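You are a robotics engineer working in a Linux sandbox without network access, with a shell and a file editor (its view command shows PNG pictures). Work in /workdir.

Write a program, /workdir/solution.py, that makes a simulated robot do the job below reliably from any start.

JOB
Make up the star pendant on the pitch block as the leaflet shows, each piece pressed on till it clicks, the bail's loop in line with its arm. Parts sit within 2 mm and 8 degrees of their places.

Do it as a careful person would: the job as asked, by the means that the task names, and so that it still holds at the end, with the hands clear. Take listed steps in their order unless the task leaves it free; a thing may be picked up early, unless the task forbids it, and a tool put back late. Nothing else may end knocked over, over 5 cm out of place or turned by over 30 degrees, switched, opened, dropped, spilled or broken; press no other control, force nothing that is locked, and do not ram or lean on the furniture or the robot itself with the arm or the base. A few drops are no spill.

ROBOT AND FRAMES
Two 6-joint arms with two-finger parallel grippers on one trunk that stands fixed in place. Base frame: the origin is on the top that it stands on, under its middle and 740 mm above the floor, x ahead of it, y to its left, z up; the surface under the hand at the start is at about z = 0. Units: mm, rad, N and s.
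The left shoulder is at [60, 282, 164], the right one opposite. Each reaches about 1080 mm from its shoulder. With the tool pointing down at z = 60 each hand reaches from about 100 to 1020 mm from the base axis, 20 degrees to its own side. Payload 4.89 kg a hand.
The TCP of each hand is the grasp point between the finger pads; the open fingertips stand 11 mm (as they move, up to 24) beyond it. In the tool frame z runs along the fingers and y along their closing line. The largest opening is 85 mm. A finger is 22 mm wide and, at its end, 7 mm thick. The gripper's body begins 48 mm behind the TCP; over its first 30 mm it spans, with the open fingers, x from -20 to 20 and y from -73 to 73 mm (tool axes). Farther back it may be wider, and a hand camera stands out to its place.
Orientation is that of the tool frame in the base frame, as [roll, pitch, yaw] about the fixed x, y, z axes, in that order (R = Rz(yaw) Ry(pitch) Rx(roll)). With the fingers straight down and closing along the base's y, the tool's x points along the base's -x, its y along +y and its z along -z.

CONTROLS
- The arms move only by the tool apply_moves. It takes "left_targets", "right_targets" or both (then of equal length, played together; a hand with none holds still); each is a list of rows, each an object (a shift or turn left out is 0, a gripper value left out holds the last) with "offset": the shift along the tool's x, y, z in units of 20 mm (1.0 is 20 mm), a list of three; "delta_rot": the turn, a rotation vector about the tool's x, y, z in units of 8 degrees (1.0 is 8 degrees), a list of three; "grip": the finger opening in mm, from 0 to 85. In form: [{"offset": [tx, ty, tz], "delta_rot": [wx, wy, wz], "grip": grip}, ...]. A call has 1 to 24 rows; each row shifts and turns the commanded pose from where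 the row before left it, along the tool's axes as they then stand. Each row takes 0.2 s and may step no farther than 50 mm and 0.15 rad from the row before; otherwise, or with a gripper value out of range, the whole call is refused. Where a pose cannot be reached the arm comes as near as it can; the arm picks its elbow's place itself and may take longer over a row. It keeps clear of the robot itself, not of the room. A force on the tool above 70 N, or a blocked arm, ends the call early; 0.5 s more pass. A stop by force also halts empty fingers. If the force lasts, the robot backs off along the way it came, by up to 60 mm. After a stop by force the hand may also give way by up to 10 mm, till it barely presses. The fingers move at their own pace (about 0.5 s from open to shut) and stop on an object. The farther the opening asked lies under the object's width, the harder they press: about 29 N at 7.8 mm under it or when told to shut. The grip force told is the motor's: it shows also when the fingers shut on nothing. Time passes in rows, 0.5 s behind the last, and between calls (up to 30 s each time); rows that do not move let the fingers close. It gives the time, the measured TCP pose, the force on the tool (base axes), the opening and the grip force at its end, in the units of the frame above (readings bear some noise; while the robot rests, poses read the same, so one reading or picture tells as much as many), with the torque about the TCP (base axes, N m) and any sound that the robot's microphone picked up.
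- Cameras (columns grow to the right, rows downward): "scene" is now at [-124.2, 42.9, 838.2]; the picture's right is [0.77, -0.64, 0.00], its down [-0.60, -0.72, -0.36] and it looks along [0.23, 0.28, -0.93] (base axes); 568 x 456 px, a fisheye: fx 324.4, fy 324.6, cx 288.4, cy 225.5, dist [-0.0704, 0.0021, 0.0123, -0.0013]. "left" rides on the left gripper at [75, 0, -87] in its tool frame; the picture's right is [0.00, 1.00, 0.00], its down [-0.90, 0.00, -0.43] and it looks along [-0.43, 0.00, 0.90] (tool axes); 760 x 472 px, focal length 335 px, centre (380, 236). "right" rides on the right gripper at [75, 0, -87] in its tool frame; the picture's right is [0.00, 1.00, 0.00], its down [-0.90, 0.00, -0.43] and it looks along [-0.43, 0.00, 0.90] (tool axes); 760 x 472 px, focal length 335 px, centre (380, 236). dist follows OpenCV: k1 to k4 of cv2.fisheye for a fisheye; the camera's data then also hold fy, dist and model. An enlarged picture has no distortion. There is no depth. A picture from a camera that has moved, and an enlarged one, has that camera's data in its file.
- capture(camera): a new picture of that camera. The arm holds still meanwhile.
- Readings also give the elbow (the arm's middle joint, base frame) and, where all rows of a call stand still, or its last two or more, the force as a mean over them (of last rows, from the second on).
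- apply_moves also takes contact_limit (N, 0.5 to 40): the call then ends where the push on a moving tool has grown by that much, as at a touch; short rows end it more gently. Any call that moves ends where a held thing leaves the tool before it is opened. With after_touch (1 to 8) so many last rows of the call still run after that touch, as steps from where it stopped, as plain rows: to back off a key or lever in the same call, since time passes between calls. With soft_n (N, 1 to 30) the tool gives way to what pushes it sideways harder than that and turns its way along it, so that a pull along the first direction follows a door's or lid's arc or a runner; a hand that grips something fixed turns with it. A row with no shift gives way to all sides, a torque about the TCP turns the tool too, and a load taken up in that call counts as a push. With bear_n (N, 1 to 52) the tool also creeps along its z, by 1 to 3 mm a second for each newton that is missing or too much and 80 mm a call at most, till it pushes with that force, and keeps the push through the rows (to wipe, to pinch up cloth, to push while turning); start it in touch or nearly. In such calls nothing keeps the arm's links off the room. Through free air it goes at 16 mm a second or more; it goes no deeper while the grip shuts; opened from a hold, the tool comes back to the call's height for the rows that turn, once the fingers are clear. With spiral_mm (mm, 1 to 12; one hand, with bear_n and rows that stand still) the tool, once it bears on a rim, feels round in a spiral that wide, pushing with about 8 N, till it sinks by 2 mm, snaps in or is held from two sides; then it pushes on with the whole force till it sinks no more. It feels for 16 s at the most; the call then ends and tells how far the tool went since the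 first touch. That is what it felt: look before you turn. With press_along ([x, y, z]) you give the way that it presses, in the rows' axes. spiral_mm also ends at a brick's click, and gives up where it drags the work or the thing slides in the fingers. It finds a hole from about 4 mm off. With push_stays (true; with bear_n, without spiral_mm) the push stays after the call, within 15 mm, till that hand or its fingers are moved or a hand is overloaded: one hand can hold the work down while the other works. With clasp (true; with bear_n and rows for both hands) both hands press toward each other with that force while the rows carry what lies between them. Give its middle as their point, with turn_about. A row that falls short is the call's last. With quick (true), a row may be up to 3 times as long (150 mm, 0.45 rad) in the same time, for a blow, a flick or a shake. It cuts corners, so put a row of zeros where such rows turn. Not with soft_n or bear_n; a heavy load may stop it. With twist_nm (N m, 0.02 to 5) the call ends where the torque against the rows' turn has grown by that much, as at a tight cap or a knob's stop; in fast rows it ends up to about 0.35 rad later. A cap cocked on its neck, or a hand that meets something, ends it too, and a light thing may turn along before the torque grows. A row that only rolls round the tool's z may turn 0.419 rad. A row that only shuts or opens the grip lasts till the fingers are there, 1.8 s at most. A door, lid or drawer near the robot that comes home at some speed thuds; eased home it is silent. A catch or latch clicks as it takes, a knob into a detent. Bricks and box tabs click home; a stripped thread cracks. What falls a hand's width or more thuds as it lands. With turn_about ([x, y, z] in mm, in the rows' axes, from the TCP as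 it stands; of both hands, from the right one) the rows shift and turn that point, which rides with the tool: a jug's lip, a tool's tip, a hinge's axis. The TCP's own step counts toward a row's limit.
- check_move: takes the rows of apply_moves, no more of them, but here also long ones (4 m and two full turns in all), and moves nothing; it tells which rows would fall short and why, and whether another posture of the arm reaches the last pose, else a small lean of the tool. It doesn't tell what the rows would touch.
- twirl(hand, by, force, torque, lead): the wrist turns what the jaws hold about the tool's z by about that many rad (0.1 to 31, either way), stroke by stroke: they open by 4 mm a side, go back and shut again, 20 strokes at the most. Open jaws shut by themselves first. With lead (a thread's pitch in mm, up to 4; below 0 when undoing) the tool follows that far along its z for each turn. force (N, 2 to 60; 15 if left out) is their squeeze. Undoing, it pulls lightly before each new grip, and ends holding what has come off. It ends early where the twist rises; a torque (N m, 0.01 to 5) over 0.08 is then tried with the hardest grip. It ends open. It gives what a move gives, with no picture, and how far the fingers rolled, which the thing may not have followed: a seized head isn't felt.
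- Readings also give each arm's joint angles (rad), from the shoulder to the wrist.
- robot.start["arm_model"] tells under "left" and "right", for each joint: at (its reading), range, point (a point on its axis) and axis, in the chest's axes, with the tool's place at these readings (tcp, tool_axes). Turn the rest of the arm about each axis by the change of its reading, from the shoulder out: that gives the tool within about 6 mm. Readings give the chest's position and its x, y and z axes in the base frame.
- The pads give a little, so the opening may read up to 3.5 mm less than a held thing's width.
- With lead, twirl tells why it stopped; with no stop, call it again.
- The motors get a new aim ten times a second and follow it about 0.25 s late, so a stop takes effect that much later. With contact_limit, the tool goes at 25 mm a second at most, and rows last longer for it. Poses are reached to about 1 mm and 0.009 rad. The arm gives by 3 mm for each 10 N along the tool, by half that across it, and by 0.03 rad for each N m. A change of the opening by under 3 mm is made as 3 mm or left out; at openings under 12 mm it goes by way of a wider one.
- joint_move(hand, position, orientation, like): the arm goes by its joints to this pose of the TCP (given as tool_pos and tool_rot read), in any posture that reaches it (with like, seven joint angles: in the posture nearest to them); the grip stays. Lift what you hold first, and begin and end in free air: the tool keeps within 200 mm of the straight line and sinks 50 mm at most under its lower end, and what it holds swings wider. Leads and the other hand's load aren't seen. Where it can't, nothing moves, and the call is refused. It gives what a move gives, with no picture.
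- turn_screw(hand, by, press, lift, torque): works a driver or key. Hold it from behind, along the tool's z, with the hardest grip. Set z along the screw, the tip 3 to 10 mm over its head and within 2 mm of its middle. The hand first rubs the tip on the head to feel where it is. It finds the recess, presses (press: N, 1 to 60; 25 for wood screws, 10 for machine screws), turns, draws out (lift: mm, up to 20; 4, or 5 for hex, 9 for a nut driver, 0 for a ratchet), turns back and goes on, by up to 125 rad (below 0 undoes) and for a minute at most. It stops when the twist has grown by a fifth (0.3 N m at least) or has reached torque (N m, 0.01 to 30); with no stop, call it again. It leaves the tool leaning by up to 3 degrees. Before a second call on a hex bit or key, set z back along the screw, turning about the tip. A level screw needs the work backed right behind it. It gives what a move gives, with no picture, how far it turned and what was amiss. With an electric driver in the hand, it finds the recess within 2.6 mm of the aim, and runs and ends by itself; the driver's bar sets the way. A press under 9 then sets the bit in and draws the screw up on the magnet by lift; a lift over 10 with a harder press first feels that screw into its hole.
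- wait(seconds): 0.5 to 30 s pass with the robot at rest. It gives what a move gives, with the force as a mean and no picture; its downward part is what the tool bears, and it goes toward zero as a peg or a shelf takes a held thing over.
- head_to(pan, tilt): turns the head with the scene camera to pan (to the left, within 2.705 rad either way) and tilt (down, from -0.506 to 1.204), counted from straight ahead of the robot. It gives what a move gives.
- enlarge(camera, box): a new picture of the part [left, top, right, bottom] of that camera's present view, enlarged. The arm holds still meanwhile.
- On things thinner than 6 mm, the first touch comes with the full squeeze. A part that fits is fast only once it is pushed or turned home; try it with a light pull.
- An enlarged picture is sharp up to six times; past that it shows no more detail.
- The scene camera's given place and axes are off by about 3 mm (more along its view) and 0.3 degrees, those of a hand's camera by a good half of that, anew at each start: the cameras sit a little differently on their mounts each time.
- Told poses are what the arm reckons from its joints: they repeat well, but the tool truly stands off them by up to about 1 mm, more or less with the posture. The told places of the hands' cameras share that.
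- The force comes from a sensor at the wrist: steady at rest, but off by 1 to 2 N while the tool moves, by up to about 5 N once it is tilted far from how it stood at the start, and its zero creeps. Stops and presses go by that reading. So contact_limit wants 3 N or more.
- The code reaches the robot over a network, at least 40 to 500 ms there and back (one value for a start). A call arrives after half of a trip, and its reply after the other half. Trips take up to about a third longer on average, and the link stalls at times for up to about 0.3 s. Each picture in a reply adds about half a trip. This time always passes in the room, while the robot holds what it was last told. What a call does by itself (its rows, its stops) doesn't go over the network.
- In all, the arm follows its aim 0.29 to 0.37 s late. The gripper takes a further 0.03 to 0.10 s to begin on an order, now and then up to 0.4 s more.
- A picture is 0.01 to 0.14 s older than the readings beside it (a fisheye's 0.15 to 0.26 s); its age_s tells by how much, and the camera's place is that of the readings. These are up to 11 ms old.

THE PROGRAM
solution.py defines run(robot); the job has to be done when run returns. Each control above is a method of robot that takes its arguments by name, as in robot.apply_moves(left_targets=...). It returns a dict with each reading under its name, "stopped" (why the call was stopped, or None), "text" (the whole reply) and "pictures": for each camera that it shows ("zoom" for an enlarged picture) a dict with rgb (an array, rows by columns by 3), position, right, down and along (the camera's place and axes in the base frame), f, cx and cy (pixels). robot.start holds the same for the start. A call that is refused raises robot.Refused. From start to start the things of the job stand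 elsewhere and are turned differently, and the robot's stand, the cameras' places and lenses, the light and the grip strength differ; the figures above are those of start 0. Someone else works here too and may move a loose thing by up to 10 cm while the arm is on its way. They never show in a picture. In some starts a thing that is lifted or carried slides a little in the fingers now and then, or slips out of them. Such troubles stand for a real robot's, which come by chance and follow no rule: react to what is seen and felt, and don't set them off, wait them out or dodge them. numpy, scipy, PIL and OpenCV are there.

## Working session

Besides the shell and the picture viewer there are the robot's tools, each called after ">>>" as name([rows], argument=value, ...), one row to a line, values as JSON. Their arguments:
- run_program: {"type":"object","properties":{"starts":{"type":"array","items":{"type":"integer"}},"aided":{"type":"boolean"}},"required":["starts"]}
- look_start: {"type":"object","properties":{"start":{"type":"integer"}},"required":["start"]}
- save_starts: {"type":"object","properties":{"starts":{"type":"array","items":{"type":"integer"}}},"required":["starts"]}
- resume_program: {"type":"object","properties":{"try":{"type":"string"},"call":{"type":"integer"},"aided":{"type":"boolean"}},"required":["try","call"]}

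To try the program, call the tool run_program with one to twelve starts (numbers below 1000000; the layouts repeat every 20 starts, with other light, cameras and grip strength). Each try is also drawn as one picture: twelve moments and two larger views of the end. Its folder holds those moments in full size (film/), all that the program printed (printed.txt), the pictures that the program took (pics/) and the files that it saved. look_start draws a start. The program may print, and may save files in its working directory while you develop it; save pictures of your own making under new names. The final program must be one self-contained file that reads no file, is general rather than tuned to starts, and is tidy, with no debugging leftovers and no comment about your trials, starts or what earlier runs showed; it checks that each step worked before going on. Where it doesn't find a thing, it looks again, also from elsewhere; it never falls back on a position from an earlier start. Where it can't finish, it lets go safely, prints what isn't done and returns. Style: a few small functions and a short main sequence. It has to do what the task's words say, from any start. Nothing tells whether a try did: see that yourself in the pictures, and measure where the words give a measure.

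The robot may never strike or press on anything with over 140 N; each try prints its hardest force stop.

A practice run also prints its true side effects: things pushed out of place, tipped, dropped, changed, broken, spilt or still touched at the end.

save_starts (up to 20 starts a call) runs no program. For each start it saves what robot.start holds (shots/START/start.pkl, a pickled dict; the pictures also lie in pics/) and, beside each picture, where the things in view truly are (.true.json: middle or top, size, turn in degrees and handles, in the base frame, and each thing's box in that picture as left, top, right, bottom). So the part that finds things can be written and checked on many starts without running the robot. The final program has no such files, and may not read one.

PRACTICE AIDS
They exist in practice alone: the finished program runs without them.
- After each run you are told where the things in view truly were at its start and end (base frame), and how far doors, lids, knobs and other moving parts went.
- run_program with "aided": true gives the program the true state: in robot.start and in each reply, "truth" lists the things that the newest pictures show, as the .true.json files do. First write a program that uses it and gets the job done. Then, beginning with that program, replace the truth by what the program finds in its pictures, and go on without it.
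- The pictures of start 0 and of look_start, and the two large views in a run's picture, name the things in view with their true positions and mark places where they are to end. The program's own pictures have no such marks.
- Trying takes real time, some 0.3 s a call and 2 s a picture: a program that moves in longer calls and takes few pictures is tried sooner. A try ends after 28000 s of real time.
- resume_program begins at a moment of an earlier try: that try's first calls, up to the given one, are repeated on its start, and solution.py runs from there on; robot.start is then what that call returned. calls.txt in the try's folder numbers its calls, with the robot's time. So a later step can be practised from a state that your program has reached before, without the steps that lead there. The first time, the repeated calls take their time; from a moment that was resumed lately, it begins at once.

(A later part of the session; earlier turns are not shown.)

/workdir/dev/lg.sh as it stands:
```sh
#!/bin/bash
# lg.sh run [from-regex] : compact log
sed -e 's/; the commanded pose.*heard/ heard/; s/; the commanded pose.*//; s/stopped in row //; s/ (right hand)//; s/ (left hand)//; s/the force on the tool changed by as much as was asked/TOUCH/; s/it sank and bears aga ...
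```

>>> run_program(starts=[232,245,255,256,241,242,244,246,247,251,253,257], aided=true)

```text
start 232: the program ran to its end; ended at 1522 s after 927 calls; force stops 0; side effects: none; picture: runs/034_start232/film.png
truly, at the start (base frame, mm): pitch block middle [318.0, 154.0, 12.0], turned -92.0 degrees; big silver star middle [297.0, 355.0, 17.0], turned -111.0 degrees; amethyst middle [211.0, -204.0, 9.0], turned -79.0 degrees; drilled silver ball middle [392.0, -188.0, 4.0], turned -24.0 degrees; leaflet middle [546.0, 2.0, 133.0], turned -80.0 degrees; stone tray middle [311.0, -70.0, 7.0], turned -89.0 degrees; plate tray middle [298.0, 354.0, 7.0], turned -111.0 degrees
truly, at the end (base frame, mm): pitch block middle [318.0, 154.0, 12.0], turned -92.0 degrees; big silver star middle [319.0, 154.0, 26.0], turned -92.0 degrees; amethyst middle [320.0, 154.0, 32.0], turned -160.0 degrees; garnet setting middle [345.0, 153.0, 30.0], turned -68.0 degrees; garnet setting middle [295.0, 155.0, 30.0], turned -32.0 degrees; turquoise setting middle [321.0, 179.0, 30.0], turned 171.0 degrees; turquoise setting middle [319.0, 129.0, 30.0], turned -114.0 degrees; moonstone setting middle [279.0, 155.0, 30.0], turned 96.0 degrees; drilled silver ball middle [322.0, 195.0, 28.0], turned -71.0 degrees; drilled silver ball middle [318.0, 113.0, 28.0], turned 16.0 degrees; drilled silver ball middle [264.0, 156.0, 28.0], turned 139.0 degrees; drilled silver ball middle [361.0, 152.0, 28.0], turned 28.0 degrees; bail middle [375.0, 151.0, 34.0], turned -92.0 degrees; stone tray middle [311.0, -70.0, 7.0], turned -89.0 degrees; leaflet middle [546.0, 2.0, 133.0], turned -80.0 degrees
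Trying again: the amethyst did not click
Trying again: stopped in row 24 (right hand): the held thing left the tool; the commanded pose is now the measured one
Trying again: stopped in row 14 (right hand): the held thing left the tool; the commanded pose is now the measured one
The pendant is made up.
calls 927 sim 1522s real 1774s

start 245: the program ran to its end; ended at 1184 s after 718 calls; force stops 0; side effects: none; picture: runs/034_start245/film.png
truly, at the start (base frame, mm): pitch block middle [199.0, 135.0, 12.0], turned -93.0 degrees; big silver star middle [208.0, 320.0, 17.0], turned -89.0 degrees; leaflet middle [433.0, 84.0, 133.0], turned -83.0 degrees; stone tray middle [203.0, -75.0, 7.0], turned -90.0 degrees
truly, at the end (base frame, mm): pitch block middle [199.0, 136.0, 12.0], turned -93.0 degrees; big silver star middle [200.0, 135.0, 26.0], turned -93.0 degrees; amethyst middle [201.0, 135.0, 32.0], turned -119.0 degrees; garnet setting middle [226.0, 134.0, 30.0], turned -145.0 degrees; garnet setting middle [176.0, 137.0, 30.0], turned 93.0 degrees; turquoise setting middle [200.0, 110.0, 30.0], turned -81.0 degrees; turquoise setting middle [202.0, 160.0, 30.0], turned 124.0 degrees; moonstone setting middle [160.0, 137.0, 30.0], turned 106.0 degrees; drilled silver ball middle [199.0, 94.0, 28.0], turned 104.0 degrees; drilled silver ball middle [242.0, 133.0, 28.0], turned 98.0 degrees; drilled silver ball middle [145.0, 138.0, 28.0], turned -99.0 degrees; drilled silver ball middle [203.0, 176.0, 28.0], turned 104.0 degrees; bail middle [257.0, 133.0, 34.0], turned -93.0 degrees; stone tray middle [203.0, -75.0, 7.0], turned -90.0 degrees
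The pendant is made up.
calls 718 sim 1183s real 1329s

start 255: the program ran to its end; ended at 1400 s after 864 calls; force stops 0; side effects: none; picture: runs/034_start255/film.png
truly, at the start (base frame, mm): pitch block middle [312.0, 140.0, 12.0], turned -86.0 degrees; big silver star middle [293.0, 342.0, 17.0], turned -101.0 degrees; leaflet middle [545.0, 159.0, 133.0], turned -100.0 degrees; plate tray middle [294.0, 342.0, 7.0], turned -101.0 degrees; stone tray middle [303.0, -75.0, 7.0], turned -90.0 degrees
truly, at the end (base frame, mm): pitch block middle [312.0, 140.0, 12.0], turned -86.0 degrees; big silver star middle [313.0, 140.0, 26.0], turned -85.0 degrees; amethyst middle [314.0, 140.0, 32.0], turned -135.0 degrees; garnet setting middle [339.0, 142.0, 30.0], turned 24.0 degrees; garnet setting middle [289.0, 138.0, 30.0], turned -154.0 degrees; turquoise setting middle [316.0, 115.0, 30.0], turned -137.0 degrees; turquoise setting middle [312.0, 165.0, 30.0], turned 23.0 degrees; moonstone setting middle [273.0, 137.0, 30.0], turned 159.0 degrees; drilled silver ball middle [317.0, 99.0, 28.0], turned 70.0 degrees; drilled silver ball middle [258.0, 136.0, 28.0], turned 117.0 degrees; drilled silver ball middle [311.0, 181.0, 28.0], turned 111.0 degrees; drilled silver ball middle [355.0, 143.0, 28.0], turned -108.0 degrees; bail middle [370.0, 145.0, 34.0], turned -85.0 degrees; stone tray middle [297.0, -72.0, 7.0], turned -97.0 degrees; leaflet middle [545.0, 159.0, 133.0], turned -100.0 degrees
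Trying again: the ball stuck to a pin of the tray
Trying again: the ball stuck to a pin of the tray
Trying again: the ball stuck to a pin of the tray
The pendant is made up.
calls 864 sim 1400s real 1801s

start 256: the program ran to its end; ended at 1564 s after 967 calls; force stops 0; side effects: none; picture: runs/034_start256/film.png
truly, at the start (base frame, mm): pitch block middle [318.0, 146.0, 12.0], turned -97.0 degrees; big silver star middle [297.0, 337.0, 17.0], turned -89.0 degrees; turquoise setting middle [362.0, -86.0, 12.0], turned 167.0 degrees; leaflet middle [527.0, 108.0, 133.0], turned -88.0 degrees; stone tray middle [303.0, -75.0, 7.0], turned -90.0 degrees
truly, at the end (base frame, mm): pitch block middle [318.0, 146.0, 12.0], turned -97.0 degrees; big silver star middle [319.0, 146.0, 26.0], turned -97.0 degrees; amethyst middle [320.0, 146.0, 32.0], turned 106.0 degrees; garnet setting middle [345.0, 143.0, 30.0], turned 2.0 degrees; garnet setting middle [295.0, 149.0, 30.0], turned -68.0 degrees; turquoise setting middle [317.0, 121.0, 30.0], turned -147.0 degrees; turquoise setting middle [323.0, 171.0, 30.0], turned -32.0 degrees; moonstone setting middle [279.0, 151.0, 30.0], turned 107.0 degrees; drilled silver ball middle [325.0, 187.0, 28.0], turned -51.0 degrees; drilled silver ball middle [361.0, 141.0, 28.0], turned 16.0 degrees; drilled silver ball middle [315.0, 105.0, 28.0], turned 146.0 degrees; drilled silver ball middle [264.0, 153.0, 28.0], turned 13.0 degrees; bail middle [375.0, 140.0, 34.0], turned -97.0 degrees; stone tray middle [303.0, -72.0, 7.0], turned -90.0 degrees
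Trying again: the turquoise did not go into its place
The pendant is made up.
calls 967 sim 1564s real 1697s

start 241: the program ran to its end; ended at 1010 s after 694 calls; force stops 0; side effects: none; picture: runs/034_start241/film.png
truly, at the start (base frame, mm): pitch block middle [303.0, 115.0, 12.0], turned -83.0 degrees; big silver star middle [299.0, 307.0, 17.0], turned -90.0 degrees; leaflet middle [543.0, 162.0, 133.0], turned -78.0 degrees; plate tray middle [300.0, 307.0, 7.0], turned -90.0 degrees
truly, at the end (base frame, mm): pitch block middle [303.0, 114.0, 12.0], turned -83.0 degrees; big silver star middle [304.0, 114.0, 26.0], turned -83.0 degrees; amethyst middle [305.0, 114.0, 32.0], turned 148.0 degrees; garnet setting middle [330.0, 117.0, 30.0], turned 81.0 degrees; garnet setting middle [280.0, 111.0, 30.0], turned -65.0 degrees; turquoise setting middle [308.0, 90.0, 30.0], turned 42.0 degrees; turquoise setting middle [302.0, 139.0, 30.0], turned -19.0 degrees; moonstone setting middle [265.0, 109.0, 30.0], turned 126.0 degrees; drilled silver ball middle [346.0, 119.0, 28.0], turned 98.0 degrees; drilled silver ball middle [250.0, 107.0, 28.0], turned 103.0 degrees; drilled silver ball middle [300.0, 155.0, 28.0], turned 75.0 degrees; drilled silver ball middle [310.0, 74.0, 28.0], turned -164.0 degrees; bail middle [360.0, 121.0, 34.0], turned -82.0 degrees; stone tray middle [303.0, -75.0, 7.0], turned -90.0 degrees; leaflet middle [543.0, 162.0, 133.0], turned -78.0 degrees
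The pendant is made up.
calls 694 sim 1010s real 1187s

start 242: the program ran to its end; ended at 1272 s after 936 calls; force stops 0; side effects: none; picture: runs/034_start242/film.png
truly, at the start (base frame, mm): pitch block middle [318.0, 119.0, 12.0], turned -94.0 degrees; big silver star middle [314.0, 310.0, 17.0], turned -71.0 degrees; leaflet middle [544.0, 101.0, 133.0], turned -93.0 degrees; plate tray middle [314.0, 310.0, 7.0], turned -71.0 degrees
truly, at the end (base frame, mm): pitch block middle [318.0, 119.0, 12.0], turned -94.0 degrees; big silver star middle [319.0, 119.0, 26.0], turned -94.0 degrees; amethyst middle [320.0, 119.0, 32.0], turned 165.0 degrees; garnet setting middle [295.0, 120.0, 30.0], turned 48.0 degrees; garnet setting middle [345.0, 117.0, 30.0], turned -144.0 degrees; turquoise setting middle [321.0, 144.0, 30.0], turned 173.0 degrees; turquoise setting middle [318.0, 94.0, 30.0], turned -141.0 degrees; moonstone setting middle [279.0, 121.0, 30.0], turned 102.0 degrees; drilled silver ball middle [317.0, 78.0, 28.0], turned 110.0 degrees; drilled silver ball middle [361.0, 116.0, 28.0], turned 65.0 degrees; drilled silver ball middle [264.0, 122.0, 28.0], turned 102.0 degrees; drilled silver ball middle [322.0, 160.0, 28.0], turned -173.0 degrees; bail middle [375.0, 115.0, 34.0], turned -93.0 degrees; stone tray middle [303.0, -95.0, 7.0], turned -78.0 degrees
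The pendant is made up.
calls 936 sim 1272s real 1508s

start 244: the program ran to its end; ended at 1285 s after 719 calls; force stops 0; side effects: none; picture: runs/034_start244/film.png
truly, at the start (base frame, mm): pitch block middle [323.0, 144.0, 12.0], turned -91.0 degrees; big silver star middle [293.0, 354.0, 17.0], turned -106.0 degrees; leaflet middle [548.0, 199.0, 133.0], turned -96.0 degrees; stone tray middle [303.0, -75.0, 7.0], turned -90.0 degrees; plate tray middle [294.0, 354.0, 7.0], turned -106.0 degrees
truly, at the end (base frame, mm): pitch block middle [323.0, 144.0, 12.0], turned -91.0 degrees; big silver star middle [324.0, 144.0, 26.0], turned -90.0 degrees; amethyst middle [325.0, 144.0, 32.0], turned 69.0 degrees; garnet setting middle [350.0, 144.0, 30.0], turned -165.0 degrees; garnet setting middle [300.0, 144.0, 30.0], turned 137.0 degrees; turquoise setting middle [325.0, 119.0, 30.0], turned -77.0 degrees; turquoise setting middle [325.0, 169.0, 30.0], turned 156.0 degrees; moonstone setting middle [284.0, 145.0, 30.0], turned 163.0 degrees; drilled silver ball middle [325.0, 103.0, 28.0], turned -160.0 degrees; drilled silver ball middle [326.0, 185.0, 28.0], turned -70.0 degrees; drilled silver ball middle [269.0, 145.0, 28.0], turned 66.0 degrees; drilled silver ball middle [366.0, 144.0, 28.0], turned 145.0 degrees; bail middle [381.0, 144.0, 34.0], turned -90.0 degrees; stone tray middle [303.0, -75.0, 7.0], turned -90.0 degrees; leaflet middle [548.0, 199.0, 133.0], turned -96.0 degrees
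The pendant is made up.
calls 719 sim 1285s real 1388s

start 246: the program ran to its end; ended at 1169 s after 864 calls; force stops 0; side effects: none; picture: runs/034_start246/film.png
truly, at the start (base frame, mm): pitch block middle [303.0, 110.0, 12.0], turned -94.0 degrees; big silver star middle [337.0, 357.0, 17.0], turned -81.0 degrees; leaflet middle [549.0, 153.0, 133.0], turned -89.0 degrees; plate tray middle [338.0, 357.0, 7.0], turned -81.0 degrees; stone tray middle [303.0, -75.0, 7.0], turned -90.0 degrees
truly, at the end (base frame, mm): pitch block middle [304.0, 109.0, 12.0], turned -94.0 degrees; big silver star middle [305.0, 108.0, 26.0], turned -94.0 degrees; amethyst middle [306.0, 108.0, 32.0], turned 142.0 degrees; garnet setting middle [331.0, 106.0, 30.0], turned -31.0 degrees; garnet setting middle [281.0, 110.0, 30.0], turned 54.0 degrees; turquoise setting middle [304.0, 83.0, 30.0], turned 154.0 degrees; turquoise setting middle [308.0, 133.0, 30.0], turned -73.0 degrees; moonstone setting middle [265.0, 112.0, 30.0], turned -137.0 degrees; drilled silver ball middle [309.0, 149.0, 28.0], turned 134.0 degrees; drilled silver ball middle [347.0, 105.0, 28.0], turned -28.0 degrees; drilled silver ball middle [303.0, 68.0, 28.0], turned 63.0 degrees; drilled silver ball middle [250.0, 113.0, 28.0], turned 152.0 degrees; bail middle [361.0, 104.0, 34.0], turned -94.0 degrees; stone tray middle [303.0, -75.0, 7.0], turned -90.0 degrees; leaflet middle [549.0, 153.0, 133.0], turned -89.0 degrees
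Trying again: the fingers did not get the moonstone
The pendant is made up.
calls 864 sim 1169s real 1441s

start 247: the program ran to its end; ended at 1068 s after 749 calls; force stops 0; side effects: none; picture: runs/034_start247/film.png
truly, at the start (base frame, mm): pitch block middle [269.0, 104.0, 12.0], turned -93.0 degrees; big silver star middle [262.0, 272.0, 17.0], turned -84.0 degrees; drilled silver ball middle [376.0, -20.0, 5.0], turned 11.0 degrees; leaflet middle [491.0, 36.0, 133.0], turned -97.0 degrees; stone tray middle [253.0, -125.0, 7.0], turned -90.0 degrees; plate tray middle [263.0, 273.0, 7.0], turned -84.0 degrees
truly, at the end (base frame, mm): pitch block middle [269.0, 102.0, 12.0], turned -93.0 degrees; big silver star middle [269.0, 102.0, 26.0], turned -93.0 degrees; amethyst middle [270.0, 102.0, 32.0], turned 178.0 degrees; garnet setting middle [295.0, 101.0, 30.0], turned -179.0 degrees; garnet setting middle [245.0, 104.0, 30.0], turned 152.0 degrees; turquoise setting middle [269.0, 77.0, 30.0], turned 141.0 degrees; turquoise setting middle [272.0, 127.0, 30.0], turned -40.0 degrees; moonstone setting middle [229.0, 104.0, 30.0], turned 135.0 degrees; drilled silver ball middle [268.0, 61.0, 28.0], turned -41.0 degrees; drilled silver ball middle [311.0, 100.0, 28.0], turned -160.0 degrees; drilled silver ball middle [214.0, 105.0, 28.0], turned -71.0 degrees; drilled silver ball middle [273.0, 143.0, 28.0], turned -28.0 degrees; bail middle [326.0, 100.0, 34.0], turned -93.0 degrees; stone tray middle [253.0, -125.0, 7.0], turned -90.0 degrees; leaflet middle [491.0, 36.0, 133.0], turned -97.0 degrees
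Trying again: the ball did not go into its place
The pendant is made up.
calls 749 sim 1068s real 1341s

start 251: the program ran to its end; ended at 1060 s after 622 calls; force stops 0; side effects: none; picture: runs/034_start251/film.png
truly, at the start (base frame, mm): pitch block middle [317.0, 149.0, 12.0], turned -88.0 degrees; big silver star middle [311.0, 305.0, 17.0], turned -87.0 degrees; leaflet middle [533.0, 156.0, 133.0], turned -95.0 degrees; plate tray middle [312.0, 305.0, 7.0], turned -87.0 degrees
truly, at the end (base frame, mm): pitch block middle [317.0, 149.0, 12.0], turned -88.0 degrees; big silver star middle [318.0, 149.0, 26.0], turned -88.0 degrees; amethyst middle [319.0, 149.0, 32.0], turned -21.0 degrees; garnet setting middle [344.0, 150.0, 30.0], turned -65.0 degrees; garnet setting middle [294.0, 148.0, 30.0], turned 161.0 degrees; turquoise setting middle [319.0, 174.0, 30.0], turned 92.0 degrees; turquoise setting middle [320.0, 124.0, 30.0], turned 160.0 degrees; moonstone setting middle [278.0, 148.0, 30.0], turned 139.0 degrees; drilled silver ball middle [360.0, 150.0, 28.0], turned -155.0 degrees; drilled silver ball middle [321.0, 108.0, 28.0], turned -39.0 degrees; drilled silver ball middle [318.0, 190.0, 28.0], turned -20.0 degrees; drilled silver ball middle [263.0, 147.0, 28.0], turned 158.0 degrees; bail middle [375.0, 151.0, 34.0], turned -88.0 degrees; stone tray middle [303.0, -75.0, 7.0], turned -90.0 degrees; leaflet middle [533.0, 156.0, 133.0], turned -95.0 degrees
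The pendant is made up.
calls 622 sim 1060s real 1310s

start 253: the program ran to its end; ended at 1217 s after 763 calls; force stops 0; side effects: none; picture: runs/034_start253/film.png
truly, at the start (base frame, mm): pitch block middle [267.0, 124.0, 12.0], turned -99.0 degrees; big silver star middle [271.0, 309.0, 17.0], turned -88.0 degrees; leaflet middle [491.0, 65.0, 133.0], turned -97.0 degrees; stone tray middle [253.0, -75.0, 7.0], turned -90.0 degrees; plate tray middle [272.0, 309.0, 7.0], turned -88.0 degrees
truly, at the end (base frame, mm): pitch block middle [267.0, 123.0, 12.0], turned -99.0 degrees; big silver star middle [268.0, 123.0, 26.0], turned -99.0 degrees; turquoise setting middle [265.0, 98.0, 30.0], turned -65.0 degrees; drilled silver ball middle [269.0, -175.0, 4.0], turned -43.0 degrees; drilled silver ball middle [168.0, -95.0, 4.0], turned -4.0 degrees; drilled silver ball middle [191.0, -157.0, 10.0], turned -85.0 degrees; bail middle [158.0, -49.0, 3.0], turned 52.0 degrees; stone tray middle [253.0, -75.0, 7.0], turned -90.0 degrees; leaflet middle [491.0, 65.0, 133.0], turned -97.0 degrees
Stopped: the ball could not be fitted
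Not fitted: ball, ball, ball, bail
calls 763 sim 1217s real 1324s

start 257: the program ran to its end; ended at 1691 s after 1034 calls; force stops 0; side effects: none; picture: runs/034_start257/film.png
truly, at the start (base frame, mm): pitch block middle [319.0, 126.0, 12.0], turned 91.0 degrees; big silver star middle [301.0, 358.0, 17.0], turned -99.0 degrees; turquoise setting middle [354.0, -49.0, 12.0], turned -47.0 degrees; leaflet middle [519.0, 139.0, 133.0], turned -91.0 degrees; plate tray middle [302.0, 357.0, 7.0], turned -99.0 degrees; stone tray middle [303.0, -75.0, 7.0], turned -90.0 degrees
truly, at the end (base frame, mm): pitch block middle [319.0, 126.0, 12.0], turned 91.0 degrees; big silver star middle [318.0, 126.0, 26.0], turned 91.0 degrees; amethyst middle [317.0, 125.0, 32.0], turned 93.0 degrees; garnet setting middle [292.0, 125.0, 30.0], turned 22.0 degrees; garnet setting middle [342.0, 126.0, 30.0], turned -31.0 degrees; turquoise setting middle [317.0, 100.0, 30.0], turned 130.0 degrees; turquoise setting middle [317.0, 150.0, 30.0], turned -156.0 degrees; moonstone setting middle [358.0, 126.0, 30.0], turned -60.0 degrees; drilled silver ball middle [276.0, 125.0, 28.0], turned -72.0 degrees; drilled silver ball middle [373.0, 126.0, 28.0], turned 81.0 degrees; drilled silver ball middle [318.0, 84.0, 28.0], turned -118.0 degrees; drilled silver ball middle [317.0, 166.0, 28.0], turned 22.0 degrees; bail middle [262.0, 125.0, 34.0], turned 90.0 degrees; stone tray middle [303.0, -75.0, 7.0], turned -90.0 degrees; leaflet middle [519.0, 139.0, 133.0], turned -91.0 degrees
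Trying again: the fingers did not get the amethyst
Trying again: the fingers did not get the moonstone
Trying again: the fingers did not get the moonstone
Trying again: the fingers did not get the ball
Trying again: the ball did not go into its place
The pendant is made up.
calls 1034 sim 1691s real 1897s
```

```bash
cd /workdir/dev; ./lg.sh 034_start253 | sed -n '/=== .*ball (41/,$p' | grep -v -e check: -e fit_ -e "TRUTH None" -e scan -e bear_n -e ' grip ' | sed 's/drilled silver //' | cut -c1-170 | head -75
```

```text
=== #437 t661 ball (41, 0)
#453 identify silver [ 193.43 -158.58 6. ] -> (ball, [ 194.38 -158.78 6. ], 0, 0) TRUTH ('ball', [194.0, -159.0, 10.0], -65.0, 0)
 choose -> None
 choose -> None
#453 t677 nudge (ball, [ 194.38 -158.78 6. ], 0, 0)
 #457 r {'cl': 4} pos [193.8, -165.1, 44.8] F [1.1, 0.7, -0.2] w 0.0 
 #458 r {'cl': 3.5} pos [194.1, -165.1, 38.5] F [0.3, 0.7, -0.1] w 0.0 18: TOUCH 
 #459 r {'cl': 10} pos [197.0, -143.0, 39.4] F [0.0, 0.0, 3.0] w 0.0 
#476 identify silver [ 193.94 -147.78 6. ] -> (ball, [ 194.35 -149.93 13.51], 71.10, 133) TRUTH ('ball', [195.0, -147.0, 10.0], 49.0, 133)
#476 t716 roll_upright (ball, [ 194.35 -149.93 13.51], 71.10, 133)
 #480 r {'cl': 3.5} pos [200.1, -143.2, 44.7] F [0.8, 0.7, -0.3] w 0.0 
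 #481 r {'cl': 3.5} pos [200.1, -142.7, 39.3] F [0.4, 1.0, 0.8] w 0.0 16: TOUCH 
#499 identify silver [ 191.08 -158.59 6. ] -> (ball, [ 191.63 -157.64 6. ], 0, 0) TRUTH ('ball', [192.0, -158.0, 10.0], -92.0, 0)
 choose -> None
 choose -> None
#499 t755 nudge (ball, [ 191.63 -157.64 6. ], 0, 0)
 #503 r {'cl': 4} pos [191.4, -163.7, 44.9] F [1.0, 0.7, -0.5] w 0.0 
 #504 r {'cl': 3.5} pos [191.2, -163.7, 38.5] F [0.6, 0.9, 0.6] w 0.0 20: TOUCH 
 #505 r {'cl': 10} pos [197.4, -142.4, 39.5] F [1.1, 0.6, 3.2] w 0.0 
#522 identify silver [ 194.33 -146.49 6. ] -> (ball, [ 194.47 -148.31 13.86], 69.92, 141) TRUTH ('ball', [195.0, -146.0, 10.0], 54.0, 145)
#522 t792 roll_upright (ball, [ 194.47 -148.31 13.86], 69.92, 141)
 #527 r {'cl': 3.5} pos [200.8, -141.4, 44.5] F [0.6, 0.9, -0.3] w 0.0 
 #528 r {'cl': 3.5} pos [201.2, -141.3, 39.5] F [1.0, 0.7, 1.1] w 0.0 16: TOUCH 
#546 identify silver [ 191.26 -158.08 6. ] -> (ball, [ 191.21 -157.53 6. ], 0, 0) TRUTH ('ball', [191.0, -158.0, 10.0], -91.0, 0)
 choose -> None
 choose -> None
#546 t836 nudge (ball, [ 191.21 -157.53 6. ], 0, 0)
 #550 r {'cl': 4} pos [190.6, -164.2, 44.8] F [1.0, 1.1, -0.3] w 0.0 
 #551 r {'cl': 3.5} pos [190.5, -164.0, 38.5] F [0.3, 0.8, 0.5] w 0.0 22: TOUCH 
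 #552 r {'cl': 10} pos [196.3, -143.1, 39.3] F [0.7, 0.3, 2.7] w 0.0 
#569 identify silver [ 193.31 -147.47 6. ] -> (ball, [ 193.68 -149.47 13.51], 71.10, 133) TRUTH ('ball', [194.0, -147.0, 10.0], 50.0, 133)
#569 t875 roll_upright (ball, [ 193.68 -149.47 13.51], 71.10, 133)
 #573 r {'cl': 3.5} pos [200.0, -142.2, 44.2] F [0.2, 1.1, -0.4] w 0.0 
 #574 r {'cl': 3.5} pos [199.7, -143.1, 39.6] F [0.7, 1.5, 0.2] w 0.0 15: TOUCH 
#592 identify silver [ 190.7 -157.82 6. ] -> (ball, [ 191.1 -157.07 6. ], 0, 0) TRUTH ('ball', [191.0, -157.0, 10.0], -92.0, 0)
 choose -> None
 choose -> None
#592 t914 nudge (ball, [ 191.1 -157.07 6. ], 0, 0)
 #596 r {'cl': 4} pos [190.6, -163.2, 44.7] F [0.5, 1.2, -0.5] w 0.0 
 #597 r {'cl': 3.5} pos [190.8, -163.1, 38.4] F [-0.1, 0.6, 2.6] w 0.0 
 #598 r {'cl': 10} pos [196.8, -141.6, 39.3] F [1.2, 0.9, 3.0] w 0.0 
#615 identify silver [ 193.03 -146.87 6. ] -> (ball, [ 193.19 -148.86 13.51], 71.10, 133) TRUTH ('ball', [194.0, -146.0, 10.0], 51.0, 133)
#615 t952 roll_upright (ball, [ 193.19 -148.86 13.51], 71.10, 133)
 #619 r {'cl': 3.5} pos [198.8, -141.8, 44.0] F [0.9, 1.1, -0.6] w 0.0 
 #620 r {'cl': 3.5} pos [198.9, -141.5, 39.4] F [0.7, 0.9, 0.2] w 0.0 14: TOUCH 
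#638 identify silver [ 190.34 -156.99 6. ] -> (ball, [ 190.84 -156.84 6. ], 0, 0) TRUTH ('ball', [191.0, -157.0, 10.0], -92.0, 0)
 choose -> None
 choose -> None
#638 t992 nudge (ball, [ 190.84 -156.84 6. ], 0, 0)
 #642 r {'cl': 4} pos [190.0, -163.4, 45.5] F [0.4, 1.5, -0.4] w 0.0 
 #643 r {'cl': 3.5} pos [190.3, -163.3, 38.4] F [0.5, 1.2, 0.1] w 0.0 23: TOUCH 
 #644 r {'cl': 10} pos [195.8, -141.5, 39.4] F [1.1, 0.5, 3.1] w 0.0 
#661 identify silver [ 193.17 -146.39 6. ] -> (ball, [ 193.31 -148.78 13.86], 82.63, 141) TRUTH ('ball', [194.0, -146.0, 10.0], 52.0, 133)
#661 t1031 roll_upright (ball, [ 193.31 -148.78 13.86], 82.63, 141)
 #665 r {'cl': 3.5} pos [198.4, -141.5, 44.3] F [0.4, 1.1, -0.5] w 0.0 
 #666 r {'cl': 3.5} pos [199.6, -141.6, 39.5] F [0.8, 0.9, 0.9] w 0.0 15: TOUCH 
#684 identify silver [ 190.84 -157.77 6. ] -> (ball, [ 191.09 -156.87 6. ], 0, 0) TRUTH ('ball', [191.0, -157.0, 10.0], -87.0, 0)
 choose -> None
 choose -> None
#684 t1069 nudge (ball, [ 191.09 -156.87 6. ], 0, 0)
 #688 r {'cl': 4} pos [190.5, -163.0, 45.5] F [0.7, 1.5, -0.3] w 0.0 
 #689 r {'cl': 3.5} pos [191.0, -163.0, 38.3] F [0.8, 1.3, 0.2] w 0.0 24: TOUCH 
 #690 r {'cl': 10} pos [196.8, -141.0, 39.3] F [0.6, 0.5, 3.1] w 0.0 
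#707 identify silver [ 192.99 -146.51 6. ] -> (ball, [ 193. -148.95 13.51], 71.10, 133) TRUTH ('ball', [194.0, -146.0, 10.0], 49.0, 133)
#707 t1109 roll_upright (ball, [ 193. -148.95 13.51], 71.10, 133)
 #712 r {'cl': 3.5} pos [199.3, -142.8, 45.2] F [0.7, 1.3, -0.4] w 0.0 
 #713 r {'cl': 3.5} pos [199.9, -142.5, 39.6] F [0.9, 0.8, 0.5] w 0.0 18: TOUCH 
#731 identify silver [ 190.51 -157.38 6. ] -> (ball, [ 190.51 -156.53 6. ], 0, 0) TRUTH ('ball', [190.0, -157.0, 10.0], -93.0, 0)
 choose -> None
 choose -> None
#731 t1154 nudge (ball, [ 190.51 -156.53 6. ], 0, 0)
 #735 r {'cl': 4} pos [189.8, -162.4, 45.2] F [0.9, 1.4, -1.0] w 0.0 
 #736 r {'cl': 3.5} pos [190.1, -162.3, 38.3] F [0.1, 0.8, 2.3] w 0.0 
 #737 r {'cl': 10} pos [196.0, -141.0, 39.5] F [1.4, 0.8, 2.2] w 0.0 
#754 identify silver [ 192.82 -145.17 6. ] -> (ball, [ 193.21 -146.86 13.86], 76.27, 141) TRUTH ('ball', [194.0, -145.0, 10.0], 57.0, 145)
```

```bash
cd /workdir/dev && python p1.py '034_*'; for r in /workdir/runs/034_*; do grep -B8 "tray_follows" $r/log.txt | grep -e fit_outline -e tray_follows | sed -e 's/.*\], //; s/)//; s/  tray_follows -> //' | tr '\n' ' '; echo; done
```

```text
amethyst 20 dz [-0.82 -0.55 -0.32 -0.22 -0.02] touch 0
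garnet 24 dz [-1.24 -0.72 -0.45 -0.25  0.28] touch 0
turquoise 25 dz [-1.  -0.7 -0.4 -0.2  0.2] touch 0
moonstone 34 dz [-1.32 -0.89 -0.39 -0.19  0.04] touch 1
ball 52 dz [-1.15 -0.9  -0.5  -0.3   0.05] touch 0
bail 16 dz [-1.19 -0.66 -0.18 -0.08  0.02] touch 0
246 388 moonstone tip90 tilt0 x-10 dz-0.1 up0.0 w0.0  the fingers did not get the moonstone
246 781 bail tip101 tilt0 x0 dz-0.7 up2.2 w9.2  
247 303 moonstone tip90 tilt0 x-10 dz-1.4 up1.1 w9.5  
256 316 turquoise tip0 tilt0 x6 dz-0.2 up0.7 w11.5  
256 885 bail tip101 tilt0 x-8 dz-0.2 up3.1 w10.1  
257 107 amethyst tip0 tilt0 x2 dz-0.3 up0.0 w0.0  the fingers did not get the amethyst
257 484 moonstone tip0 tilt0 x2 dz0.0 up0.1 w9.6  the fingers did not get the moonstone
257 588 moonstone tip0 tilt0 x2 dz-0.2 up-0.1 w10.0  the fingers did not get the moonstone
257 727 ball tip0 tilt0 x8 dz-0.3 up0.1 w10.0  the fingers did not get the ball
257 949 bail tip101 tilt0 x-8 dz-0.3 up2.0 w8.8  
0.42 0.43 False 

0.55 0.58 False 
0.46 0.45 False 
0.39 0.52 False 0.45 0.48 False 0.48 0.50 False 
0.66 0.71 False 0.62 0.57 False 
0.55 0.61 False 
0.59 0.60 False 
0.55 0.62 False 
0.49 0.07 True 0.50 0.01 True 0.47 0.02 True 0.50 0.53 False 
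0.50 0.51 False 
0.48 0.52 False 
```

```bash
cd /workdir/dev; wc -l src/*; cat src/a_head.py src/b_hand.py
```

```text
   87 src/a_head.py
  153 src/b_hand.py
  120 src/c_outline.py
  179 src/d_shapes.py
  115 src/e_bench.py
  142 src/f_looking.py
   94 src/g_grasps.py
  256 src/h_steps.py
   88 src/i_star.py
   22 src/j_main.py
   92 src/zdev.py
 1348 total
"""Make up the star pendant on the pitch block.

Lengths are in mm and angles in degrees. A pose is (x, y, z, yaw) in the base frame. The star's own
frame has its origin in the bezel and its y toward the bail. A piece's origin is the middle of its base.
"""
import re
from collections import namedtuple

import cv2
import numpy as np
from scipy import ndimage, optimize
from scipy.spatial.transform import Rotation

LEAFLET_STEPS = [("amethyst", 0, 0), ("garnet", 0, 25), ("garnet", 0, -25), ("turquoise", 25, 0), ("turquoise", -25, 0),
                 ("moonstone", 0, -41), ("ball", 0, 41), ("ball", 41, 0), ("ball", -41, 0), ("ball", 0, -56),
                 ("bail", 0, 55.5)]
FELT_Z, STAR_ON_TRAY_Z, PITCH_Z, STAR_Z = 6.0, 14.3, 23.7, 24.2
UP = np.array([0.0, 0.0, 1.0])
CAMERA_AT = np.array([75.0, 0.0, -87.0])
CAMERA_AXES = Rotation.from_euler("zy", [90, -25.5], degrees=True).as_matrix()

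Aim = namedtuple("Aim", "point yaw tilt at", defaults=(0.0, 0.0, np.zeros(3)))
Spot = namedtuple("Spot", "colour point strength")
Piece = namedtuple("Piece", "kind base heading tip")
Grasp = namedtuple("Grasp", "point yaw tilt at width")


class Setback(Exception):
    """A step went wrong and may be tried again; the message says how."""


class Failure(Exception):
    """The job cannot go on."""


def turn(axis, degrees):
    return Rotation.from_euler(axis, degrees, degrees=True).as_matrix()


def unit(v):
    return v / np.linalg.norm(v, axis=-1, keepdims=True)


def wrap(angle):
    return (angle + 180) % 360 - 180


def apart(a, b):
    """The level distance between points."""
    return np.linalg.norm(np.asarray(a)[..., :2] - np.asarray(b)[..., :2], axis=-1)


def axes_of(pose):
    """The pose of a thing that does not lie level has two more numbers: its rotation vector about x and y."""
    return Rotation.from_rotvec(np.r_[pose, 0, 0, 0][4:7], degrees=True).as_matrix() @ turn("z", pose[3])


def placed(pose, points):
    """Points of a thing with this pose, in the base frame."""
    return np.asarray(points, float) @ axes_of(pose).T + pose[:3]


def lean(heading, tip):
    """Axes of a piece that is tipped by `tip` toward `heading`."""
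    return turn("z", heading) @ turn("y", tip)


def attitude(yaw, tilt=0.0):
    """Tool axes: fingers down, then leant so that the camera rises, then turned about the vertical."""
    return lean(yaw, tilt) * [-1, 1, -1]


def tool_pose(point, yaw, tilt, at):
    """The TCP's position and axes when the tool's point `at` is at `point`."""
    return point - attitude(yaw, tilt) @ at, attitude(yaw, tilt)


def pad_point(x, depth, width, y=0.0):
    """The tool point that lies `depth` behind the fingertips at this opening."""
    return np.array([x, y, np.sqrt(57.5 ** 2 - (width / 2 - 5.7) ** 2) - 33.0 - depth])


def sight_point(distance, aside):
    """The tool point at this distance from the camera, `aside` degrees from the tool's z toward the fingers."""
    return CAMERA_AT + turn("y", -aside) @ UP * distance


# Hands and their cameras

class View:
    """A picture of a hand camera. Its pose is taken from the tool's, so that eye and fingers err alike."""

    def __init__(self, picture, hand):
        self.rgb = picture["rgb"].astype(np.float32)
        self.f, self.centre = picture["f"], np.array([picture["cx"], picture["cy"]]) - 0.5
        self.told_axes, self.told_origin = hand.rot @ CAMERA_AXES, hand.where(CAMERA_AT)
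        self.correct(hand.mount)

    def correct(self, mount):
        self.origin = self.told_origin + self.told_axes @ mount[:3]
        self.axes = self.told_axes @ Rotation.from_rotvec(mount[3:], degrees=True).as_matrix()

    def project(self, points):
        q = (points - self.origin) @ self.axes
        return self.centre + self.f * q[..., :2] / q[..., 2:]

    def lift(self, pixels, z):
        """The points at height z that these pixels show."""
        rays = (pixels - self.centre) / self.f @ self.axes[:, :2].T + self.axes[:, 2]
        return self.origin + rays * ((z - self.origin[2]) / rays[..., 2])[..., None]

    def sample(self, image, points):
        pixels = self.project(points).astype(np.float32)
        return cv2.remap(image, pixels, None, cv2.INTER_LINEAR, borderValue=(np.nan,) * 3)

    def plan(self, z, reach, step):
        """A level grid round the picture's middle (x grows with the column, y with the row) and its colours."""
        steps = np.arange(-reach, reach, step)
        grid = self.lift(np.array([380, 236]), z) + np.dstack([*np.meshgrid(steps, steps), np.zeros((len(steps),) * 2)])
        return grid, self.sample(self.rgb, grid)


class Hand:
    """One arm. Moves name a point `at` of the tool and the place where it is to go."""

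    def __init__(self, robot, side):
        self.robot, self.side = robot, side
        self.foot = np.array(robot.start["arm_model"][side]["point"][0][:2])
        self.mount, self.lag, self.clicked, self.yaw = np.zeros(6), np.zeros(3), False, 0.0
        self.read(robot.start)
        self.asked = self.yaw, self.tilt

    def read(self, reply):
        self.pos = np.array(reply[self.side + "_tool_pos"], float)
        self.rot = Rotation.from_euler("xyz", reply[self.side + "_tool_rot"]).as_matrix()
        self.yaw += wrap(np.degrees(np.arctan2(-self.rot[0, 1], self.rot[1, 1])) - self.yaw)
        self.tilt = np.degrees(np.arctan2(self.rot[2, 0], -self.rot[2, 2]))
        self.width, self.squeeze = reply[self.side + "_width"], reply[self.side + "_gripper_force"]
        self.force = np.array(reply[self.side + "_ft_force"], float)
        self.clicked |= bool(re.search("heard:.*(snap|click)", reply["text"]))

    def where(self, at):
        return self.pos + self.rot @ at

    def bearing(self, point):
        """The yaw that is the middle of the wrist's range at this point."""
        x, y = point[:2] - self.foot
        return np.degrees(np.arctan2(y, x) + np.sign(self.foot[1]) * np.arcsin(133 / max(np.hypot(x, y), 133)))

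    def wound(self, yaw, point):
        """The same yaw, counted within the wrist's range."""
        return self.bearing(point) + wrap(yaw - self.bearing(point))

    def path(self, aims, step=40.0, turn_step=7.0):
        """Poses of the TCP, as (position, axes), on straight legs through these aims."""
        poses, yaw, tilt = [(self.pos, self.rot)], self.yaw, self.tilt
        for aim in aims:
            pos, rot = poses[-1]
            slant = Rotation.from_matrix(attitude(yaw, tilt).T @ rot).as_rotvec()
            start, end = np.r_[pos + rot @ aim.at, yaw, tilt, slant], np.r_[aim.point, aim.yaw, aim.tilt, 0, 0, 0]
            swing = np.linalg.norm((end - start)[3:5]) + np.degrees(np.linalg.norm(slant))
            way = np.linalg.norm((end - start)[:3]) + np.radians(swing) * np.linalg.norm(aim.at)
            for station in np.linspace(start, end, int(max(way / step, swing / turn_step)) + 2)[1:]:
                rot = attitude(*station[3:5]) @ Rotation.from_rotvec(station[5:]).as_matrix()
                poses.append((station[:3] - rot @ aim.at, rot))
            yaw, tilt = aim.yaw, aim.tilt
        return poses[1:]

    def rows(self, poses):
        """Rows count from the commanded pose, which leads the measured one by `lag`."""
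        return [{"offset": list(rot.T @ (new_pos - pos) / 20),
                 "delta_rot": list(Rotation.from_matrix(rot.T @ new_rot).as_rotvec(degrees=True) / 8)}
                for (pos, rot), (new_pos, new_rot) in zip([(self.pos + self.lag, self.rot)] + poses, poses)]

    def reaches(self, *aims):
        rows = self.rows(self.path(aims, 150, 40))[:24]
        return "fall short" not in self.robot.check_move(**{self.side + "_targets": rows})["text"]

    def play(self, rows, **options):
        """Run rows; returns why they were stopped, if they were."""
        for first in range(0, len(rows), 24):
            reply = self.robot.apply_moves(**{self.side + "_targets": rows[first:first + 24]}, **options)
            self.read(reply)
            if reply["stopped"]:
                return reply["stopped"]

    def follow(self, aims, step=40.0, **options):
        poses = self.path(aims, step)
        stopped = self.play(self.rows(poses) + [{}], **options)
        short = poses[-1][0] - self.pos
        self.asked, self.lag = aims[-1][1:3], 0.7 * short * (not stopped and np.linalg.norm(short) < 2)
        return stopped

    def move(self, point, yaw=None, tilt=None, at=np.zeros(3), step=40.0, **options):
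        """A yaw or tilt that is left out stays as it was last asked."""
        yaw, tilt = (old if new is None else new for old, new in zip(self.asked, (yaw, tilt)))
        return self.follow([Aim(np.asarray(point, float), yaw, tilt, at)], step, **options)

    def lower(self, point, at, step=2.0, yaw=None):
        """Go down gently till something is touched; returns how far above the point that was."""
        self.move(point, yaw, at=at, step=step, contact_limit=3.5)
        return self.where(at)[2] - point[2]

    def press(self, forces, idle):
        """Bear down in steps till a click is heard, and yield to what pushes sideways; `idle` is the force in free air."""
        for force in forces:
            if not self.clicked:
                give = np.clip((self.force - idle) / 5, -1.2, 1.2) * [1, 1, 0]
                self.play([{"offset": list(self.rot.T @ give / 20)}] + [{}] * 4, bear_n=force)
        self.play([{}] * 4, bear_n=max(idle[2], 0) + 3)

    def rise(self, by):
        self.move(self.pos + UP * by, self.yaw, self.tilt, step=12)

    def grip(self, width):
        self.play([{"grip": float(width)}, {}])

    def holds(self):
        return self.width > 1.5 and self.squeeze > 5

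    def let_go(self):
        """Lower what the hand holds onto whatever is below it, open and rise."""
        if self.holds():
            self.lower(self.pos * [1, 1, 0], np.zeros(3), 4)
            self.grip(min(self.width + 10, 85))
        self.rise(60)

    def look(self, point, zoom):
        """An enlarged picture centred on `point`, as far as the camera's field allows."""
        q = (point - self.where(CAMERA_AT)) @ self.rot @ CAMERA_AXES
        size = np.array([760, 472])
        half = size / 2 / zoom
        centre = np.clip(size / 2 + 335 * q[:2] / q[2], half, size - half)
        box = [int(round(v)) for v in (*(centre - half), *(centre + half))]
        return View(self.robot.enlarge(camera=self.side, box=box)["pictures"]["zoom"], self)

    def look_down(self, zoom):
        return self.look(self.where(CAMERA_AT) - UP * 100, zoom)
```

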